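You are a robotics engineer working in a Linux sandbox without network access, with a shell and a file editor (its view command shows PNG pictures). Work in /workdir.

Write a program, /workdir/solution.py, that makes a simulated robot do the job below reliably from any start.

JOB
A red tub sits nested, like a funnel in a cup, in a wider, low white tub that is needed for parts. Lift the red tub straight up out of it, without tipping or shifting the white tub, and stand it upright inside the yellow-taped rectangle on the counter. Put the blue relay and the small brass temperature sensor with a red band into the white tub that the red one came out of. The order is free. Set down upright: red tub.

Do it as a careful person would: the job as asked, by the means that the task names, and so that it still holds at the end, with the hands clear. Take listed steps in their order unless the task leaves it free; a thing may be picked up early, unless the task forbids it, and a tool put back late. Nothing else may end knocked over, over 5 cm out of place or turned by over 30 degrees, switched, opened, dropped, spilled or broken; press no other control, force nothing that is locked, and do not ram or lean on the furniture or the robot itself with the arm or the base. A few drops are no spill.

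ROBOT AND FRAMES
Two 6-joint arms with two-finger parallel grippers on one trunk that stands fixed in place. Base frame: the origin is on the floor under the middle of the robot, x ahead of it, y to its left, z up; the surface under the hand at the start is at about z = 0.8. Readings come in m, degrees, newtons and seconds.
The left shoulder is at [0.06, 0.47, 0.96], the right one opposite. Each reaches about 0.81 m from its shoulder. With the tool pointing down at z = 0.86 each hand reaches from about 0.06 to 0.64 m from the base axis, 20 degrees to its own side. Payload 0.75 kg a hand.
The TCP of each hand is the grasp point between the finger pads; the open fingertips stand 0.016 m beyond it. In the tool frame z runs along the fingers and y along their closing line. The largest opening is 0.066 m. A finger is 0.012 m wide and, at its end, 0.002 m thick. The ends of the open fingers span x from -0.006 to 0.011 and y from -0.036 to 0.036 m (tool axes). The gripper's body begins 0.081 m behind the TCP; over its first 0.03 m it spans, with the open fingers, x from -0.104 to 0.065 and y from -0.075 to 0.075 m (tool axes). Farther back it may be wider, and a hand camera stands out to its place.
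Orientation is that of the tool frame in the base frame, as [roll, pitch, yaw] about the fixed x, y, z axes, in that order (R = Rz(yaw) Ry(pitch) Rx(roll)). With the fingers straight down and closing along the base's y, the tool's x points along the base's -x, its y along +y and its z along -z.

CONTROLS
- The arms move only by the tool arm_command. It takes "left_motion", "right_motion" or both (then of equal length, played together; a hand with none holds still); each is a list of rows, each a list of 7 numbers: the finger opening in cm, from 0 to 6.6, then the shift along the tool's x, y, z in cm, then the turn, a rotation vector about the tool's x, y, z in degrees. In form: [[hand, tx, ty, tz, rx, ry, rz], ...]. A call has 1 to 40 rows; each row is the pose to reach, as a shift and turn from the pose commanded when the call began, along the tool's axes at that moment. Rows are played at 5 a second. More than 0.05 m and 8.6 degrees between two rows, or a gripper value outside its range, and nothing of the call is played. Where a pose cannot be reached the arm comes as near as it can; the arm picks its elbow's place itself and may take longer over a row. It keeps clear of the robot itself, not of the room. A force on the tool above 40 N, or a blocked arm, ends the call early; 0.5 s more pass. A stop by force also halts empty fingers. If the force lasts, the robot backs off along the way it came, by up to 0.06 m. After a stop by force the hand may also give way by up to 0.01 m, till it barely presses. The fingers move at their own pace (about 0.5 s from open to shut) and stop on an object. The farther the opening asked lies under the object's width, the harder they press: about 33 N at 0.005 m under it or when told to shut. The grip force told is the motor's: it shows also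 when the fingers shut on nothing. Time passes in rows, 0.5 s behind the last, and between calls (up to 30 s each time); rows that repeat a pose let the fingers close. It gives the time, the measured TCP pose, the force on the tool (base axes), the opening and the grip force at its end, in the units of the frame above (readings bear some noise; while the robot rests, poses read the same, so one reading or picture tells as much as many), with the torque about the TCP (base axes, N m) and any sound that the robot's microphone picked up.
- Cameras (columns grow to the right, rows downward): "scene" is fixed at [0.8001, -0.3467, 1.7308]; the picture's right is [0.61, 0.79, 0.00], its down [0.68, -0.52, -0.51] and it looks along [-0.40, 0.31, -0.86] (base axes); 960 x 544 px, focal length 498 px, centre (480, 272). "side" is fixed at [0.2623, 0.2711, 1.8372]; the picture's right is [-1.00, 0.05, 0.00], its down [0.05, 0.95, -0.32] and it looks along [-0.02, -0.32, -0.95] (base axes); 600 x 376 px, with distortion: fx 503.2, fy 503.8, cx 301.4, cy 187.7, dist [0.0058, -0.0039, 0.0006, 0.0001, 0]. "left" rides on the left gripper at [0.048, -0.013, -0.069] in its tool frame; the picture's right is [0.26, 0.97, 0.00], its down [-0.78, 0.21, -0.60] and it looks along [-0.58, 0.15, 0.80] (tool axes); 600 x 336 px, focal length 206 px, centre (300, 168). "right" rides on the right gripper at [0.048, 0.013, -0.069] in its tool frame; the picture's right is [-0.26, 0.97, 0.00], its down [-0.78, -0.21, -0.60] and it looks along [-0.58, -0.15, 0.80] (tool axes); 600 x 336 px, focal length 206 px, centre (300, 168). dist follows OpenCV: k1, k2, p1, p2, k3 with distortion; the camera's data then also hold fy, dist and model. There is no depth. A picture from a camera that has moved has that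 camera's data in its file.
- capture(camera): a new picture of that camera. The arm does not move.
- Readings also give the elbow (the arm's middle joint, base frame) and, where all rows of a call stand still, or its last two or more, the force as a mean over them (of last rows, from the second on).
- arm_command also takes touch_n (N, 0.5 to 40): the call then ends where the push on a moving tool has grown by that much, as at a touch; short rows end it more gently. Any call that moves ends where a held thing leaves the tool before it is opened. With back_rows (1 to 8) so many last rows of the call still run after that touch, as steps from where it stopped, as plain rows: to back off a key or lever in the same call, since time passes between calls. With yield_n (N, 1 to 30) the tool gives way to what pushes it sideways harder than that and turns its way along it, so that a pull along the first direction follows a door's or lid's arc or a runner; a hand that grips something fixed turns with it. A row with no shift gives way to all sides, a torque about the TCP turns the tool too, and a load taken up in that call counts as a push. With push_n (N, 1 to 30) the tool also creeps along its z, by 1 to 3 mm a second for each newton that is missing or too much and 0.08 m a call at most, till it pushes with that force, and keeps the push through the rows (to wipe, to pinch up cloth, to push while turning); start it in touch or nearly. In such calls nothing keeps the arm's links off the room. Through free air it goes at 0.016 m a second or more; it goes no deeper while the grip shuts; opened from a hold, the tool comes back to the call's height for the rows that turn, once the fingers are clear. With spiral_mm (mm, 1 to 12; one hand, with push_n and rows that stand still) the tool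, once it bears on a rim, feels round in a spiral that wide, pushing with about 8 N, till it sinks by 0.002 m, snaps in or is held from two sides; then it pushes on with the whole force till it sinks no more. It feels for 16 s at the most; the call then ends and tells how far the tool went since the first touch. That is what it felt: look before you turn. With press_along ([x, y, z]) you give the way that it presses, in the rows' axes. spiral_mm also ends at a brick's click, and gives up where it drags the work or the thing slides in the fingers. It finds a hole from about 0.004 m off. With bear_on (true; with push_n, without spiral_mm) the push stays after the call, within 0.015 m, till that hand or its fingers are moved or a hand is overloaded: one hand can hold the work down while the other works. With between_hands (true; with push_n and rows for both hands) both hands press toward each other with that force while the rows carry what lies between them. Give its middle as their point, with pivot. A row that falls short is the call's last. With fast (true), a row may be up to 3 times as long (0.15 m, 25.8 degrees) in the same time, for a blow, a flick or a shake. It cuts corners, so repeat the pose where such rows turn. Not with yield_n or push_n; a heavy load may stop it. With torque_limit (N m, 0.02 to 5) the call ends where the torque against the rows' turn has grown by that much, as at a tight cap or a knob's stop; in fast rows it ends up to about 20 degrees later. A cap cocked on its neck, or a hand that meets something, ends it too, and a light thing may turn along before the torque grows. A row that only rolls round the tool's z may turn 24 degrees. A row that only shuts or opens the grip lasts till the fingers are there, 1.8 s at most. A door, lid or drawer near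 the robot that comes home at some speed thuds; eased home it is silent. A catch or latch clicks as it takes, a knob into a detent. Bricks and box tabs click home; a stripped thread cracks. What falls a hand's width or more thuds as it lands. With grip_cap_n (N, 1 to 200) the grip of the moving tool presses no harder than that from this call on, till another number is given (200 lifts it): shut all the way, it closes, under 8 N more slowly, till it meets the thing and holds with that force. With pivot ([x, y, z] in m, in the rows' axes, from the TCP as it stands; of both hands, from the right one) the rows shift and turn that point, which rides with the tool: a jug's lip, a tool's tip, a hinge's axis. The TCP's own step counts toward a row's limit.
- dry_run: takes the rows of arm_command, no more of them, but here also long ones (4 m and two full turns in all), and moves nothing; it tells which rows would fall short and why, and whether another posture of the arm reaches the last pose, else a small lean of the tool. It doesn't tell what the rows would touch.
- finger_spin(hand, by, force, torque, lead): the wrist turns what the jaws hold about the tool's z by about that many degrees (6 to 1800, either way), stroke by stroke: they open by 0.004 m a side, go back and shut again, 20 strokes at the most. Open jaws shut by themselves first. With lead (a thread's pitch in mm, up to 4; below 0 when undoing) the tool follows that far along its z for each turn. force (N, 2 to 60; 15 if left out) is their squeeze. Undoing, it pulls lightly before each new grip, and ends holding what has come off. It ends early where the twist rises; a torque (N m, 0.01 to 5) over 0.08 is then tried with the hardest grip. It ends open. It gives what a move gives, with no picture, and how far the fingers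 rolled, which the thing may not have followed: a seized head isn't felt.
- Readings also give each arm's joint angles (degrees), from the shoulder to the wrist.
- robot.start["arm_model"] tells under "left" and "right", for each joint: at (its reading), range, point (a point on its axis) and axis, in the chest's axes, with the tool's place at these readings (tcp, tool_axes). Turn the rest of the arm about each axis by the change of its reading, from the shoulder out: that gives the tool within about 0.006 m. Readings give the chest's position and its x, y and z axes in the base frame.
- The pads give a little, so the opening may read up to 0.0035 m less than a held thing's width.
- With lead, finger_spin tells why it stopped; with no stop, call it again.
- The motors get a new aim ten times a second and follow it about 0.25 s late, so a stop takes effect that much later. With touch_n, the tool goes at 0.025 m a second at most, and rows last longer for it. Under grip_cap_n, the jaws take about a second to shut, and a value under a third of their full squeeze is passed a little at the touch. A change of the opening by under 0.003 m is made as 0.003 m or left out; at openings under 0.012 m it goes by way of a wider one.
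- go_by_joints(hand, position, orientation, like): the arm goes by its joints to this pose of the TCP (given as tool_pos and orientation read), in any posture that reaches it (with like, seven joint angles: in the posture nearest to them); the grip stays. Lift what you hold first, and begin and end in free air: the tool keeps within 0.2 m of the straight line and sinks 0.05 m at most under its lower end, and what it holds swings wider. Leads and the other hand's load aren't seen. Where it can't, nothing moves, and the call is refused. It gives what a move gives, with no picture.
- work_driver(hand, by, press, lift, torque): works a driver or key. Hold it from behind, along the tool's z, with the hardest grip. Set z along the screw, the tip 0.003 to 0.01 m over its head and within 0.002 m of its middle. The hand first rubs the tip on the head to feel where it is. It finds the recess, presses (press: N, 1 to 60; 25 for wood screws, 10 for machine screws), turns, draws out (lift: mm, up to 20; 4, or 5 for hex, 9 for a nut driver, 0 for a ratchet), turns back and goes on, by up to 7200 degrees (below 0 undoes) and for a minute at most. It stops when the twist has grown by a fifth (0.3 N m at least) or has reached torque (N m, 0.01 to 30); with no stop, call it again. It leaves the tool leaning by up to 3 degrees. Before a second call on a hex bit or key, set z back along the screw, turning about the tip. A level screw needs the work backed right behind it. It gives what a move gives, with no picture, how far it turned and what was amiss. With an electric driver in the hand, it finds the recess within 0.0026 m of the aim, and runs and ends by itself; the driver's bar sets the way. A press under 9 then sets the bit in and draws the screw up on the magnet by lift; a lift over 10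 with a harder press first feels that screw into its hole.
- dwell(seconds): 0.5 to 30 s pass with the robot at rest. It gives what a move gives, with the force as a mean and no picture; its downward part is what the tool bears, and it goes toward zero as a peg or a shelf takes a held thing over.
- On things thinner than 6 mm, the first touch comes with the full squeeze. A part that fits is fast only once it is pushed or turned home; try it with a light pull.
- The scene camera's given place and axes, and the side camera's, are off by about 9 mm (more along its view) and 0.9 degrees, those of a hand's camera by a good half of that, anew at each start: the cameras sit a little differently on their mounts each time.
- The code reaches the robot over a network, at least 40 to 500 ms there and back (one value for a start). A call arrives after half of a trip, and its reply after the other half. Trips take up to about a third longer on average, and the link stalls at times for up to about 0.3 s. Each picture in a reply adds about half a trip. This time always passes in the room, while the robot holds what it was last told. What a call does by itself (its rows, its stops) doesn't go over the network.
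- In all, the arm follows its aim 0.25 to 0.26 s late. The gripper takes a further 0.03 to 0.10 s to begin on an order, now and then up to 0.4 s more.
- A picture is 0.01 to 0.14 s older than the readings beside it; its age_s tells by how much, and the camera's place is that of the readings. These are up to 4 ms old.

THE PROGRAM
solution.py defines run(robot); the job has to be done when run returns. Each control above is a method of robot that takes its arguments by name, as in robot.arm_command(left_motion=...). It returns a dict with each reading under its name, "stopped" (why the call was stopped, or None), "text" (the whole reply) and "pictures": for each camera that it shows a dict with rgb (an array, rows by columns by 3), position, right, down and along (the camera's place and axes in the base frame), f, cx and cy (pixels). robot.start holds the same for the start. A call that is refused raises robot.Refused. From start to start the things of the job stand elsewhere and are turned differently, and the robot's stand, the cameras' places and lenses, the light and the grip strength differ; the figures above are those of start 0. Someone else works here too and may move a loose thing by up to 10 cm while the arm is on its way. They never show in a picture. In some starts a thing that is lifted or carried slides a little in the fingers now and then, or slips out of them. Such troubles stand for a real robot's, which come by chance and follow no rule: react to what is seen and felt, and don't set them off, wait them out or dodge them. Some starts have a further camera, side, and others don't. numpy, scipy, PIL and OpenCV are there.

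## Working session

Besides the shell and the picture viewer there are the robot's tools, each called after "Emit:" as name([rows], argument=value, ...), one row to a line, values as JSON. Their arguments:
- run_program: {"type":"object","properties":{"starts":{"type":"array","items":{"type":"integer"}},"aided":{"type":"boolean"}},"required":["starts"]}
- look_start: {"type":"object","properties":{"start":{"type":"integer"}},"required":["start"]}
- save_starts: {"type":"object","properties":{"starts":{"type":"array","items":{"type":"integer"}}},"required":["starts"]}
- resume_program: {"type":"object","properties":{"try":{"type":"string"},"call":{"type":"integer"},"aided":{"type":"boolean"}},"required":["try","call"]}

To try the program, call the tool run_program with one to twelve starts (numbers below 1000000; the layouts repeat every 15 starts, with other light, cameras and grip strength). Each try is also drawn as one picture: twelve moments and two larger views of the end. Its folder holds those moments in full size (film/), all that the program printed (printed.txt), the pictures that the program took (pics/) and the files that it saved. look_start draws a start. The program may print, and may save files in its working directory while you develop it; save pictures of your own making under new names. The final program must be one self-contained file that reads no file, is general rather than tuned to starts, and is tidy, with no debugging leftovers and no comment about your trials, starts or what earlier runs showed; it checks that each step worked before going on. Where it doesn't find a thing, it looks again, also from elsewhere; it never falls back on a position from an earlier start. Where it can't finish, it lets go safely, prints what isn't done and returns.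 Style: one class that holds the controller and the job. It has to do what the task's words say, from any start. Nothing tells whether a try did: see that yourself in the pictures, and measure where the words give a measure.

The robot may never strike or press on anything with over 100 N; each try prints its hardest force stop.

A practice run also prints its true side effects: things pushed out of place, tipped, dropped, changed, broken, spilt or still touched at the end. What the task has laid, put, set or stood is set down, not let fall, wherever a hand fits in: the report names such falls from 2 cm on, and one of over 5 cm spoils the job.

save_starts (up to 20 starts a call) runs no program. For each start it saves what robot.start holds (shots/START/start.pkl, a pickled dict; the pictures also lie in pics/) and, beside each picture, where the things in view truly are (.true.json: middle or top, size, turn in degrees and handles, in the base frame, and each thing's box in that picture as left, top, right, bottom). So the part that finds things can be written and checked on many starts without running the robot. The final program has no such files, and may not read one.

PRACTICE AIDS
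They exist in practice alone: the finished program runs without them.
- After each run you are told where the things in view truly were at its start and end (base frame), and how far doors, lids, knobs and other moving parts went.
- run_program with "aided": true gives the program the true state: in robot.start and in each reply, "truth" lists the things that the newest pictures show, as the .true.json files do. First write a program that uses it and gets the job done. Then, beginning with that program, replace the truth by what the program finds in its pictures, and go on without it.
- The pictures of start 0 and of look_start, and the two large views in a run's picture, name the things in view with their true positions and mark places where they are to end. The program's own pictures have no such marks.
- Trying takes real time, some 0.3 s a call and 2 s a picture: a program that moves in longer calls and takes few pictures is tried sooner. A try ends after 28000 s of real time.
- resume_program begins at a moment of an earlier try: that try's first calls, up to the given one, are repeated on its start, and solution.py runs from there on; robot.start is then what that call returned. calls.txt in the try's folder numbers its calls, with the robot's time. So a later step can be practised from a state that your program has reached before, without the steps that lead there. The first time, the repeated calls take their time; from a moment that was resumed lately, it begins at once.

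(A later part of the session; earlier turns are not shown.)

Emit:
run_program(starts=[210,211,212,213,214,215,216,217])

```text
start 210: the program ran to its end; ended at 494 s after 213 calls; force stops 0; side effects: none; picture: runs/023_start210/film.png
truly, at the start (base frame, m): tub of nuts middle [0.4, -0.1, 0.846], turned -90.0 degrees; packing area top [0.545, -0.26, 0.8], turned -90.0 degrees; relay middle [0.225, 0.055, 0.813], turned 82.0 degrees; plastic tub middle [0.4, -0.1, 0.833], turned -90.0 degrees; temperature sensor middle [0.428, 0.167, 0.809], turned 3.0 degrees; control module M 52 middle [0.535, 0.05, 0.813], turned -84.0 degrees; cable lug middle [0.522, 0.229, 0.815], turned 172.0 degrees; cable lug middle [0.518, 0.239, 0.807], turned 96.0 degrees; cable lug middle [0.51, 0.254, 0.811], turned -95.0 degrees; cable lug middle [0.529, 0.236, 0.807], turned 95.0 degrees; cable lug middle [0.512, 0.26, 0.808], turned -27.0 degrees; cable lug middle [0.539, 0.229, 0.811], turned 127.0 degrees; cable lug middle [0.516, 0.252, 0.804], turned -139.0 degrees; cable lug middle [0.546, 0.233, 0.804], turned -63.0 degrees; cable lug middle [0.525, 0.283, 0.812], turned 69.0 degrees; cable lug middle [0.536, 0.267, 0.807], turned -44.0 degrees
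truly, at the end (base frame, m): tub of nuts middle [0.545, -0.261, 0.843], turned -112.0 degrees; packing area top [0.545, -0.26, 0.8], turned -90.0 degrees; relay middle [0.388, -0.099, 0.817], turned -48.0 degrees; plastic tub middle [0.399, -0.1, 0.834], turned -90.0 degrees; temperature sensor middle [0.418, -0.108, 0.813], turned 138.0 degrees; right catch middle [0.225, 0.614, 0.83], turned to 110.0 degrees (shut 0.0, open 110.0); organiser lid middle [0.452, 0.687, 0.884], turned to 147.0 degrees (shut 0.0, open 140.0); left catch middle [0.527, 0.541, 0.844], turned to 0.0 degrees (shut 0.0, open 110.0); open organiser middle [0.31, 0.688, 0.821], turned -90.0 degrees; right catch middle [0.548, 0.392, 0.844], turned to 0.0 degrees (shut 0.0, open 110.0); goods-in pad middle [0.545, -0.47, 0.804], turned 180.0 degrees; organiser lid middle [0.612, 0.477, 0.845], turned to -0.0 degrees (shut 0.0, open 140.0); cable lug middle [0.525, 0.283, 0.812], turned 69.0 degrees; cable lug middle [0.512, 0.26, 0.808], turned -27.0 degrees; cable lug middle [0.51, 0.254, 0.811], turned -95.0 degrees; left catch middle [0.226, 0.764, 0.83], turned to 110.0 degrees (shut 0.0, open 110.0)
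truly, parts that move: right catch turns from 0 (shut) to 110 (open) degrees: 110 at the start, 110 to 110 on the way, 110 at the end; left catch turns from 0 (shut) to 110 (open) degrees: 0 at the start, 0 to 0 on the way, 0 at the end; organiser lid turns from 0 (shut) to 140 (open) degrees: 147 at the start, 147 to 147 on the way, 147 at the end; right catch turns from 0 (shut) to 110 (open) degrees: 0 at the start, 0 to 0 on the way, 0 at the end; organiser lid turns from 0 (shut) to 140 (open) degrees: -0 at the start, -0 to -0 on the way, -0 at the end; left catch turns from 0 (shut) to 110 (open) degrees: 110 at the start, 110 to 110 on the way, 110 at the end; left catch turns from 0 (shut) to 110 (open) degrees: 0 at the start, 0 to 0 on the way, 0 at the end; mailer tab turns from 0 (shut) to 150 (open) degrees: 0 at the start, 0 to 0 on the way, 0 at the end
Setback: the temperature sensor slipped out of the right hand.
Setback: the fingers did not get round the blue relay.
Done.

start 211: the program ran to its end; ended at 397 s after 167 calls; force stops 0; side effects: none; picture: runs/023_start211/film.png
truly, at the start (base frame, m): tub of nuts middle [0.5, -0.1, 0.846], turned -90.0 degrees; packing area top [0.645, -0.26, 0.8], turned -90.0 degrees; relay middle [0.386, -0.099, 0.813], turned 42.0 degrees; plastic tub middle [0.5, -0.1, 0.833], turned -90.0 degrees; temperature sensor middle [0.47, 0.101, 0.809], turned -138.0 degrees
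truly, at the end (base frame, m): tub of nuts middle [0.622, -0.318, 0.843], turned -116.0 degrees; packing area top [0.645, -0.26, 0.8], turned -90.0 degrees; relay middle [0.507, -0.09, 0.817], turned -50.0 degrees; plastic tub middle [0.502, -0.1, 0.834], turned -90.0 degrees; temperature sensor middle [0.52, -0.119, 0.813], turned 128.0 degrees; open organiser middle [0.41, 0.688, 0.821], turned -90.0 degrees; organiser lid middle [0.552, 0.687, 0.884], turned to 147.0 degrees (shut 0.0, open 140.0); left catch middle [0.627, 0.541, 0.844], turned to 0.0 degrees (shut 0.0, open 110.0); right catch middle [0.648, 0.392, 0.844], turned to 0.0 degrees (shut 0.0, open 110.0); goods-in pad middle [0.645, -0.47, 0.804], turned 180.0 degrees; cable lug middle [0.611, 0.26, 0.808], turned -27.0 degrees; cable lug middle [0.625, 0.283, 0.812], turned 69.0 degrees; cable lug middle [0.61, 0.254, 0.811], turned -95.0 degrees; cable lug middle [0.636, 0.267, 0.807], turned -44.0 degrees; cable lug middle [0.616, 0.252, 0.804], turned -139.0 degrees
truly, parts that move: right catch turns from 0 (shut) to 110 (open) degrees: 110 at the start, 110 to 110 on the way, 110 at the end; organiser lid turns from 0 (shut) to 140 (open) degrees: 147 at the start, 147 to 147 on the way, 147 at the end; left catch turns from 0 (shut) to 110 (open) degrees: 110 at the start, 110 to 110 on the way, 110 at the end; left catch turns from 0 (shut) to 110 (open) degrees: 0 at the start, 0 to 0 on the way, 0 at the end; right catch turns from 0 (shut) to 110 (open) degrees: 0 at the start, 0 to 0 on the way, 0 at the end; organiser lid turns from 0 (shut) to 140 (open) degrees: -0 at the start, -0 to -0 on the way, -0 at the end; organiser lid turns from 0 (shut) to 140 (open) degrees: 147 at the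 start, 147 to 147 on the way, 147 at the end; mailer tab turns from 0 (shut) to 150 (open) degrees: 0 at the start, 0 to 0 on the way, 0 at the end
Done.

start 212: the program ran to its end; ended at 419 s after 169 calls; force stops 0; side effects: none; picture: runs/023_start212/film.png
truly, at the start (base frame, m): tub of nuts middle [0.45, -0.1, 0.846], turned -90.0 degrees; packing area top [0.595, -0.26, 0.8], turned -90.0 degrees; relay middle [0.429, 0.139, 0.813], turned 99.0 degrees; plastic tub middle [0.45, -0.1, 0.833], turned -90.0 degrees; temperature sensor middle [0.306, 0.024, 0.809], turned 107.0 degrees; goods-in pad middle [0.595, -0.47, 0.804], turned 180.0 degrees; relay middle [0.645, -0.093, 0.813], turned -70.0 degrees; control module M 52 middle [0.585, 0.05, 0.813], turned -84.0 degrees; cable lug middle [0.572, 0.229, 0.815], turned 172.0 degrees; cable lug middle [0.568, 0.239, 0.807], turned 96.0 degrees; cable lug middle [0.56, 0.254, 0.811], turned -95.0 degrees; cable lug middle [0.561, 0.26, 0.808], turned -27.0 degrees; cable lug middle [0.579, 0.236, 0.807], turned 95.0 degrees; cable lug middle [0.589, 0.229, 0.811], turned 127.0 degrees; weighing tub middle [0.74, -0.2, 0.843], turned -90.0 degrees; cable lug middle [0.575, 0.283, 0.812], turned 69.0 degrees
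truly, at the end (base frame, m): tub of nuts middle [0.595, -0.259, 0.843], turned -111.0 degrees; packing area top [0.595, -0.26, 0.8], turned -90.0 degrees; relay middle [0.436, -0.098, 0.817], turned 168.0 degrees; plastic tub middle [0.45, -0.1, 0.834], turned -90.0 degrees; temperature sensor middle [0.459, -0.11, 0.813], turned 140.0 degrees; right catch middle [0.274, 0.614, 0.83], turned to 110.0 degrees (shut 0.0, open 110.0); open organiser middle [0.36, 0.688, 0.821], turned -90.0 degrees; organiser lid middle [0.502, 0.687, 0.884], turned to 147.0 degrees (shut 0.0, open 140.0); left catch middle [0.577, 0.541, 0.844], turned to 0.0 degrees (shut 0.0, open 110.0); right catch middle [0.598, 0.392, 0.844], turned to 0.0 degrees (shut 0.0, open 110.0); goods-in pad middle [0.595, -0.47, 0.804], turned 180.0 degrees; cable lug middle [0.575, 0.283, 0.812], turned 69.0 degrees; cable lug middle [0.561, 0.26, 0.808], turned -27.0 degrees; cable lug middle [0.56, 0.254, 0.811], turned -95.0 degrees; organiser lid middle [0.662, 0.477, 0.845], turned to -0.0 degrees (shut 0.0, open 140.0); cable lug middle [0.586, 0.267, 0.807], turned -44.0 degrees
truly, parts that move: right catch turns from 0 (shut) to 110 (open) degrees: 110 at the start, 110 to 110 on the way, 110 at the end; organiser lid turns from 0 (shut) to 140 (open) degrees: 147 at the start, 147 to 147 on the way, 147 at the end; left catch turns from 0 (shut) to 110 (open) degrees: 0 at the start, 0 to 0 on the way, 0 at the end; right catch turns from 0 (shut) to 110 (open) degrees: 0 at the start, 0 to 0 on the way, 0 at the end; organiser lid turns from 0 (shut) to 140 (open) degrees: -0 at the start, -0 to -0 on the way, -0 at the end; mailer tab turns from 0 (shut) to 150 (open) degrees: 0 at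 the start, 0 to 0 on the way, 0 at the end; mailer tuck flap turns from -17 (shut) to 90 (open) degrees: 0.5 at the start, 0.5 to 0.5 on the way, 0.5 at the end; organiser lid turns from 0 (shut) to 140 (open) degrees: 147 at the start, 147 to 147 on the way, 147 at the end
Done.

start 213: the program ran to its end; ended at 532 s after 207 calls; force stops 0; side effects: none; picture: runs/023_start213/film.png
truly, at the start (base frame, m): tub of nuts middle [0.5, -0.1, 0.846], turned -90.0 degrees; packing area top [0.645, -0.26, 0.8], turned -90.0 degrees; relay middle [0.398, 0.109, 0.813], turned -96.0 degrees; plastic tub middle [0.5, -0.1, 0.833], turned -90.0 degrees; temperature sensor middle [0.551, 0.032, 0.809], turned 136.0 degrees; control module M 52 middle [0.635, 0.05, 0.813], turned -84.0 degrees; relay middle [0.695, -0.093, 0.813], turned -70.0 degrees; cable lug middle [0.618, 0.239, 0.807], turned 96.0 degrees; cable lug middle [0.622, 0.228, 0.815], turned 172.0 degrees; cable lug middle [0.612, 0.26, 0.808], turned -27.0 degrees; cable lug middle [0.61, 0.254, 0.811], turned -95.0 degrees
truly, at the end (base frame, m): tub of nuts middle [0.621, -0.259, 0.843], turned -104.0 degrees; packing area top [0.645, -0.26, 0.8], turned -90.0 degrees; relay middle [0.5, -0.089, 0.817], turned -50.0 degrees; plastic tub middle [0.498, -0.104, 0.834], turned -89.0 degrees; temperature sensor middle [0.513, -0.118, 0.813], turned 134.0 degrees; open organiser middle [0.41, 0.688, 0.821], turned -90.0 degrees; organiser lid middle [0.552, 0.687, 0.884], turned to 147.0 degrees (shut 0.0, open 140.0); left catch middle [0.627, 0.541, 0.844], turned to 0.0 degrees (shut 0.0, open 110.0); right catch middle [0.648, 0.392, 0.844], turned to 0.0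 degrees (shut 0.0, open 110.0); goods-in pad middle [0.645, -0.47, 0.804], turned 180.0 degrees; cable lug middle [0.612, 0.26, 0.808], turned -27.0 degrees; cable lug middle [0.625, 0.283, 0.812], turned 69.0 degrees; cable lug middle [0.61, 0.254, 0.811], turned -95.0 degrees
truly, parts that move: right catch turns from 0 (shut) to 110 (open) degrees: 110 at the start, 110 to 110 on the way, 110 at the end; organiser lid turns from 0 (shut) to 140 (open) degrees: 147 at the start, 147 to 147 on the way, 147 at the end; left catch turns from 0 (shut) to 110 (open) degrees: 0 at the start, 0 to 0 on the way, 0 at the end; right catch turns from 0 (shut) to 110 (open) degrees: 0 at the start, 0 to 0 on the way, 0 at the end; organiser lid turns from 0 (shut) to 140 (open) degrees: -0 at the start, -0 to -0 on the way, -0 at the end; organiser lid turns from 0 (shut) to 140 (open) degrees: 147 at the start, 147 to 147 on the way, 147 at the end; mailer tab turns from 0 (shut) to 150 (open) degrees: 0 at the start, 0 to 0 on the way, 0 at the end; mailer tuck flap turns from -17 (shut) to 90 (open) degrees: 0.5 at the start, 0.5 to 0.5 on the way, 0.5 at the end
Setback: the temperature sensor is out of sight.
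Done.

start 214: the program ran to its end; ended at 349 s after 148 calls; force stops 0; side effects: none; picture: runs/023_start214/film.png
truly, at the start (base frame, m): tub of nuts middle [0.4, -0.1, 0.846], turned -90.0 degrees; packing area top [0.545, -0.26, 0.8], turned -90.0 degrees; relay middle [0.364, 0.0, 0.813], turned 31.0 degrees; plastic tub middle [0.4, -0.1, 0.833], turned -90.0 degrees; temperature sensor middle [0.462, 0.014, 0.809], turned -24.0 degrees; control module M 52 middle [0.535, 0.05, 0.813], turned -84.0 degrees; cable lug middle [0.522, 0.229, 0.815], turned 172.0 degrees; cable lug middle [0.518, 0.239, 0.807], turned 96.0 degrees; cable lug middle [0.51, 0.254, 0.811], turned -95.0 degrees; cable lug middle [0.529, 0.236, 0.807], turned 95.0 degrees; cable lug middle [0.511, 0.26, 0.808], turned -27.0 degrees; cable lug middle [0.539, 0.229, 0.811], turned 127.0 degrees; relay middle [0.595, -0.093, 0.813], turned -70.0 degrees; cable lug middle [0.546, 0.233, 0.804], turned -63.0 degrees; cable lug middle [0.525, 0.283, 0.812], turned 69.0 degrees; goods-in pad middle [0.545, -0.47, 0.804], turned 180.0 degrees
truly, at the end (base frame, m): tub of nuts middle [0.547, -0.261, 0.843], turned -112.0 degrees; packing area top [0.545, -0.26, 0.8], turned -90.0 degrees; relay middle [0.398, -0.086, 0.817], turned -73.0 degrees; plastic tub middle [0.4, -0.1, 0.834], turned -90.0 degrees; temperature sensor middle [0.407, -0.115, 0.813], turned -53.0 degrees; right catch middle [0.224, 0.614, 0.83], turned to 110.0 degrees (shut 0.0, open 110.0); left catch middle [0.527, 0.541, 0.844], turned to 0.0 degrees (shut 0.0, open 110.0); organiser lid middle [0.452, 0.687, 0.884], turned to 147.0 degrees (shut 0.0, open 140.0); right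 catch middle [0.548, 0.392, 0.844], turned to 0.0 degrees (shut 0.0, open 110.0); open organiser middle [0.31, 0.688, 0.821], turned -90.0 degrees; goods-in pad middle [0.545, -0.47, 0.804], turned 180.0 degrees; organiser lid middle [0.612, 0.477, 0.845], turned to -0.0 degrees (shut 0.0, open 140.0); cable lug middle [0.525, 0.283, 0.812], turned 69.0 degrees; cable lug middle [0.511, 0.26, 0.808], turned -27.0 degrees; cable lug middle [0.51, 0.254, 0.811], turned -95.0 degrees; cable lug middle [0.536, 0.267, 0.807], turned -44.0 degrees
truly, parts that move: right catch turns from 0 (shut) to 110 (open) degrees: 110 at the start, 110 to 110 on the way, 110 at the end; left catch turns from 0 (shut) to 110 (open) degrees: 0 at the start, 0 to 0 on the way, 0 at the end; organiser lid turns from 0 (shut) to 140 (open) degrees: 147 at the start, 147 to 147 on the way, 147 at the end; right catch turns from 0 (shut) to 110 (open) degrees: 0 at the start, 0 to 0 on the way, 0 at the end; organiser lid turns from 0 (shut) to 140 (open) degrees: -0 at the start, -0 to -0 on the way, -0 at the end; left catch turns from 0 (shut) to 110 (open) degrees: 110 at the start, 110 to 110 on the way, 110 at the end; left catch turns from 0 (shut) to 110 (open) degrees: 0 at the start, 0 to 0 on the way, 0 at the end; mailer tab turns from 0 (shut) to 150 (open) degrees: 0 at the start, 0 to 0 on the way, 0 at the end
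Setback: the temperature sensor is out of sight.
Done.

start 215: the program ran to its end; ended at 554 s after 218 calls; force stops 0; side effects: none; picture: runs/023_start215/film.png
truly, at the start (base frame, m): tub of nuts middle [0.4, -0.1, 0.846], turned -90.0 degrees; packing area top [0.545, -0.26, 0.8], turned -90.0 degrees; relay middle [0.317, -0.074, 0.813], turned 144.0 degrees; plastic tub middle [0.4, -0.1, 0.833], turned -90.0 degrees; temperature sensor middle [0.397, 0.166, 0.809], turned 99.0 degrees; control module M 52 middle [0.535, 0.05, 0.813], turned -84.0 degrees; cable lug middle [0.522, 0.229, 0.815], turned 172.0 degrees; cable lug middle [0.518, 0.239, 0.807], turned 96.0 degrees; cable lug middle [0.529, 0.236, 0.807], turned 95.0 degrees; cable lug middle [0.51, 0.254, 0.811], turned -95.0 degrees; cable lug middle [0.511, 0.26, 0.808], turned -27.0 degrees; cable lug middle [0.539, 0.229, 0.811], turned 127.0 degrees; cable lug middle [0.516, 0.252, 0.804], turned -139.0 degrees; cable lug middle [0.546, 0.233, 0.804], turned -63.0 degrees; cable lug middle [0.525, 0.283, 0.812], turned 69.0 degrees; cable lug middle [0.565, 0.243, 0.81], turned 58.0 degrees
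truly, at the end (base frame, m): tub of nuts middle [0.546, -0.258, 0.843], turned -119.0 degrees; packing area top [0.545, -0.26, 0.8], turned -90.0 degrees; relay middle [0.391, -0.092, 0.817], turned 168.0 degrees; plastic tub middle [0.4, -0.1, 0.834], turned -92.0 degrees; temperature sensor middle [0.426, -0.107, 0.813], turned 169.0 degrees; left catch middle [0.527, 0.541, 0.844], turned to 0.0 degrees (shut 0.0, open 110.0); organiser lid middle [0.452, 0.687, 0.884], turned to 147.0 degrees (shut 0.0, open 140.0); right catch middle [0.548, 0.392, 0.844], turned to 0.0 degrees (shut 0.0, open 110.0); open organiser middle [0.31, 0.688, 0.821], turned -90.0 degrees; goods-in pad middle [0.545, -0.47, 0.804], turned 180.0 degrees; organiser lid middle [0.612, 0.477, 0.845], turned to -0.0 degrees (shut 0.0, open 140.0); cable lug middle [0.525, 0.283, 0.812], turned 69.0 degrees; cable lug middle [0.511, 0.26, 0.808], turned -27.0 degrees; cable lug middle [0.51, 0.254, 0.811], turned -95.0 degrees; spare organiser middle [0.613, 0.477, 0.821], turned -82.0 degrees; cable lug middle [0.536, 0.267, 0.807], turned -44.0 degrees
truly, parts that move: right catch turns from 0 (shut) to 110 (open) degrees: 110 at the start, 110 to 110 on the way, 110 at the end; organiser lid turns from 0 (shut) to 140 (open) degrees: 147 at the start, 147 to 147 on the way, 147 at the end; left catch turns from 0 (shut) to 110 (open) degrees: 0 at the start, 0 to 0 on the way, 0 at the end; right catch turns from 0 (shut) to 110 (open) degrees: 0 at the start, 0 to 0 on the way, 0 at the end; organiser lid turns from 0 (shut) to 140 (open) degrees: -0 at the start, -0 to -0 on the way, -0 at the end; right catch turns from 0 (shut) to 110 (open) degrees: 0 at the start, 0 to 0 on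 the way, 0 at the end; mailer tab turns from 0 (shut) to 150 (open) degrees: 0 at the start, 0 to 0 on the way, 0 at the end; mailer tuck flap turns from -17 (shut) to 90 (open) degrees: 0.5 at the start, 0.5 to 0.5 on the way, 0.5 at the end
Setback: the red tub slid in the fingers.
Setback: the blue relay slipped out of the right hand.
Done.

start 216: the program ran to its end; ended at 346 s after 151 calls; force stops 0; side effects: none; picture: runs/023_start216/film.png
truly, at the start (base frame, m): tub of nuts middle [0.4, -0.15, 0.846], turned -90.0 degrees; packing area top [0.545, -0.31, 0.8], turned -90.0 degrees; relay middle [0.223, -0.103, 0.813], turned 6.0 degrees; plastic tub middle [0.4, -0.15, 0.833], turned -90.0 degrees; temperature sensor middle [0.356, -0.004, 0.809], turned 32.0 degrees; control module M 52 middle [0.535, 0.0, 0.813], turned -84.0 degrees; cable lug middle [0.522, 0.179, 0.815], turned 172.0 degrees; cable lug middle [0.518, 0.189, 0.807], turned 96.0 degrees; cable lug middle [0.529, 0.186, 0.807], turned 95.0 degrees; cable lug middle [0.51, 0.204, 0.811], turned -95.0 degrees; cable lug middle [0.512, 0.21, 0.808], turned -27.0 degrees; cable lug middle [0.539, 0.179, 0.811], turned 127.0 degrees; cable lug middle [0.516, 0.202, 0.804], turned -139.0 degrees; cable lug middle [0.525, 0.233, 0.812], turned 69.0 degrees; cable lug middle [0.556, 0.179, 0.807], turned 173.0 degrees; cable lug middle [0.565, 0.192, 0.81], turned 57.0 degrees
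truly, at the end (base frame, m): tub of nuts middle [0.545, -0.311, 0.843], turned -113.0 degrees; packing area top [0.545, -0.31, 0.8], turned -90.0 degrees; relay middle [0.391, -0.143, 0.817], turned -48.0 degrees; plastic tub middle [0.399, -0.15, 0.834], turned -90.0 degrees; temperature sensor middle [0.414, -0.16, 0.813], turned 134.0 degrees; right catch middle [0.225, 0.564, 0.83], turned to 110.0 degrees (shut 0.0, open 110.0); organiser lid middle [0.452, 0.637, 0.884], turned to 147.0 degrees (shut 0.0, open 140.0); open organiser middle [0.31, 0.638, 0.821], turned -90.0 degrees; left catch middle [0.527, 0.491, 0.844], turned to 0.0 degrees (shut 0.0, open 110.0); right catch middle [0.548, 0.342, 0.844], turned to 0.0 degrees (shut 0.0, open 110.0); goods-in pad middle [0.545, -0.52, 0.804], turned 180.0 degrees; organiser lid middle [0.612, 0.427, 0.845], turned to -0.0 degrees (shut 0.0, open 140.0); spare organiser middle [0.613, 0.427, 0.821], turned -82.0 degrees; cable lug middle [0.525, 0.233, 0.812], turned 69.0 degrees; cable lug middle [0.512, 0.21, 0.808], turned -27.0 degrees; cable lug middle [0.51, 0.204, 0.811], turned -95.0 degrees
truly, parts that move: right catch turns from 0 (shut) to 110 (open) degrees: 110 at the start, 110 to 110 on the way, 110 at the end; organiser lid turns from 0 (shut) to 140 (open) degrees: 147 at the start, 147 to 147 on the way, 147 at the end; left catch turns from 0 (shut) to 110 (open) degrees: 0 at the start, 0 to 0 on the way, 0 at the end; right catch turns from 0 (shut) to 110 (open) degrees: 0 at the start, 0 to 0 on the way, 0 at the end; left catch turns from 0 (shut) to 110 (open) degrees: 110 at the start, 110 to 110 on the way, 110 at the end; organiser lid turns from 0 (shut) to 140 (open) degrees: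 -0 at the start, -0 to -0 on the way, -0 at the end; left catch turns from 0 (shut) to 110 (open) degrees: 0 at the start, 0 to 0 on the way, 0 at the end; mailer tuck flap turns from -17 (shut) to 90 (open) degrees: 0.5 at the start, 0.5 to 0.5 on the way, 0.5 at the end
Setback: the temperature sensor slipped out of the right hand.
Done.

start 217: the program ran to its end; ended at 513 s after 193 calls; force stops 0; side effects: none; picture: runs/023_start217/film.png
truly, at the start (base frame, m): tub of nuts middle [0.4, -0.1, 0.846], turned -90.0 degrees; packing area top [0.545, -0.26, 0.8], turned -90.0 degrees; relay middle [0.388, 0.053, 0.813], turned -129.0 degrees; plastic tub middle [0.4, -0.1, 0.833], turned -90.0 degrees; temperature sensor middle [0.398, 0.123, 0.809], turned 62.0 degrees; control module M 52 middle [0.535, 0.05, 0.813], turned -84.0 degrees; cable lug middle [0.522, 0.229, 0.815], turned 172.0 degrees; cable lug middle [0.518, 0.239, 0.807], turned 96.0 degrees; cable lug middle [0.51, 0.254, 0.811], turned -95.0 degrees; cable lug middle [0.511, 0.26, 0.808], turned -27.0 degrees; cable lug middle [0.529, 0.236, 0.807], turned 95.0 degrees; cable lug middle [0.539, 0.229, 0.811], turned 127.0 degrees; cable lug middle [0.516, 0.252, 0.804], turned -139.0 degrees; cable lug middle [0.525, 0.283, 0.812], turned 69.0 degrees; cable lug middle [0.536, 0.267, 0.807], turned -44.0 degrees; cable lug middle [0.565, 0.243, 0.81], turned 58.0 degrees
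truly, at the end (base frame, m): tub of nuts middle [0.546, -0.26, 0.843], turned -113.0 degrees; packing area top [0.545, -0.26, 0.8], turned -90.0 degrees; relay middle [0.395, -0.098, 0.817], turned 138.0 degrees; plastic tub middle [0.403, -0.1, 0.834], turned -89.0 degrees; temperature sensor middle [0.429, -0.111, 0.814], turned 155.0 degrees; left catch middle [0.527, 0.541, 0.844], turned to 0.0 degrees (shut 0.0, open 110.0); organiser lid middle [0.452, 0.687, 0.884], turned to 147.0 degrees (shut 0.0, open 140.0); right catch middle [0.548, 0.392, 0.844], turned to 0.0 degrees (shut 0.0, open 110.0); open organiser middle [0.31, 0.688, 0.821], turned -90.0 degrees; goods-in pad middle [0.545, -0.47, 0.804], turned 180.0 degrees; organiser lid middle [0.612, 0.477, 0.845], turned to -0.0 degrees (shut 0.0, open 140.0); cable lug middle [0.525, 0.283, 0.812], turned 69.0 degrees; cable lug middle [0.511, 0.26, 0.808], turned -27.0 degrees; cable lug middle [0.51, 0.254, 0.811], turned -95.0 degrees; spare organiser middle [0.613, 0.477, 0.821], turned -82.0 degrees; cable lug middle [0.536, 0.267, 0.807], turned -44.0 degrees
truly, parts that move: left catch turns from 0 (shut) to 110 (open) degrees: 0 at the start, 0 to 0 on the way, 0 at the end; organiser lid turns from 0 (shut) to 140 (open) degrees: 147 at the start, 147 to 147 on the way, 147 at the end; right catch turns from 0 (shut) to 110 (open) degrees: 0 at the start, 0 to 0 on the way, 0 at the end; organiser lid turns from 0 (shut) to 140 (open) degrees: -0 at the start, -0 to -0 on the way, -0 at the end; mailer tab turns from 0 (shut) to 150 (open) degrees: 0 at the start, 0 to 0 on the way, 0 at the end; mailer tuck flap turns from -17 (shut) to 90 (open) degrees: 0.5 at the start, 0.5 to 0.5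 on the way, 0.5 at the end; organiser lid turns from 0 (shut) to 140 (open) degrees: 147 at the start, 147 to 147 on the way, 147 at the end; mailer lid turns from 0 (shut) to 125 (open) degrees: -0 at the start, -0 to -0 on the way, -0 at the end
Done.
```

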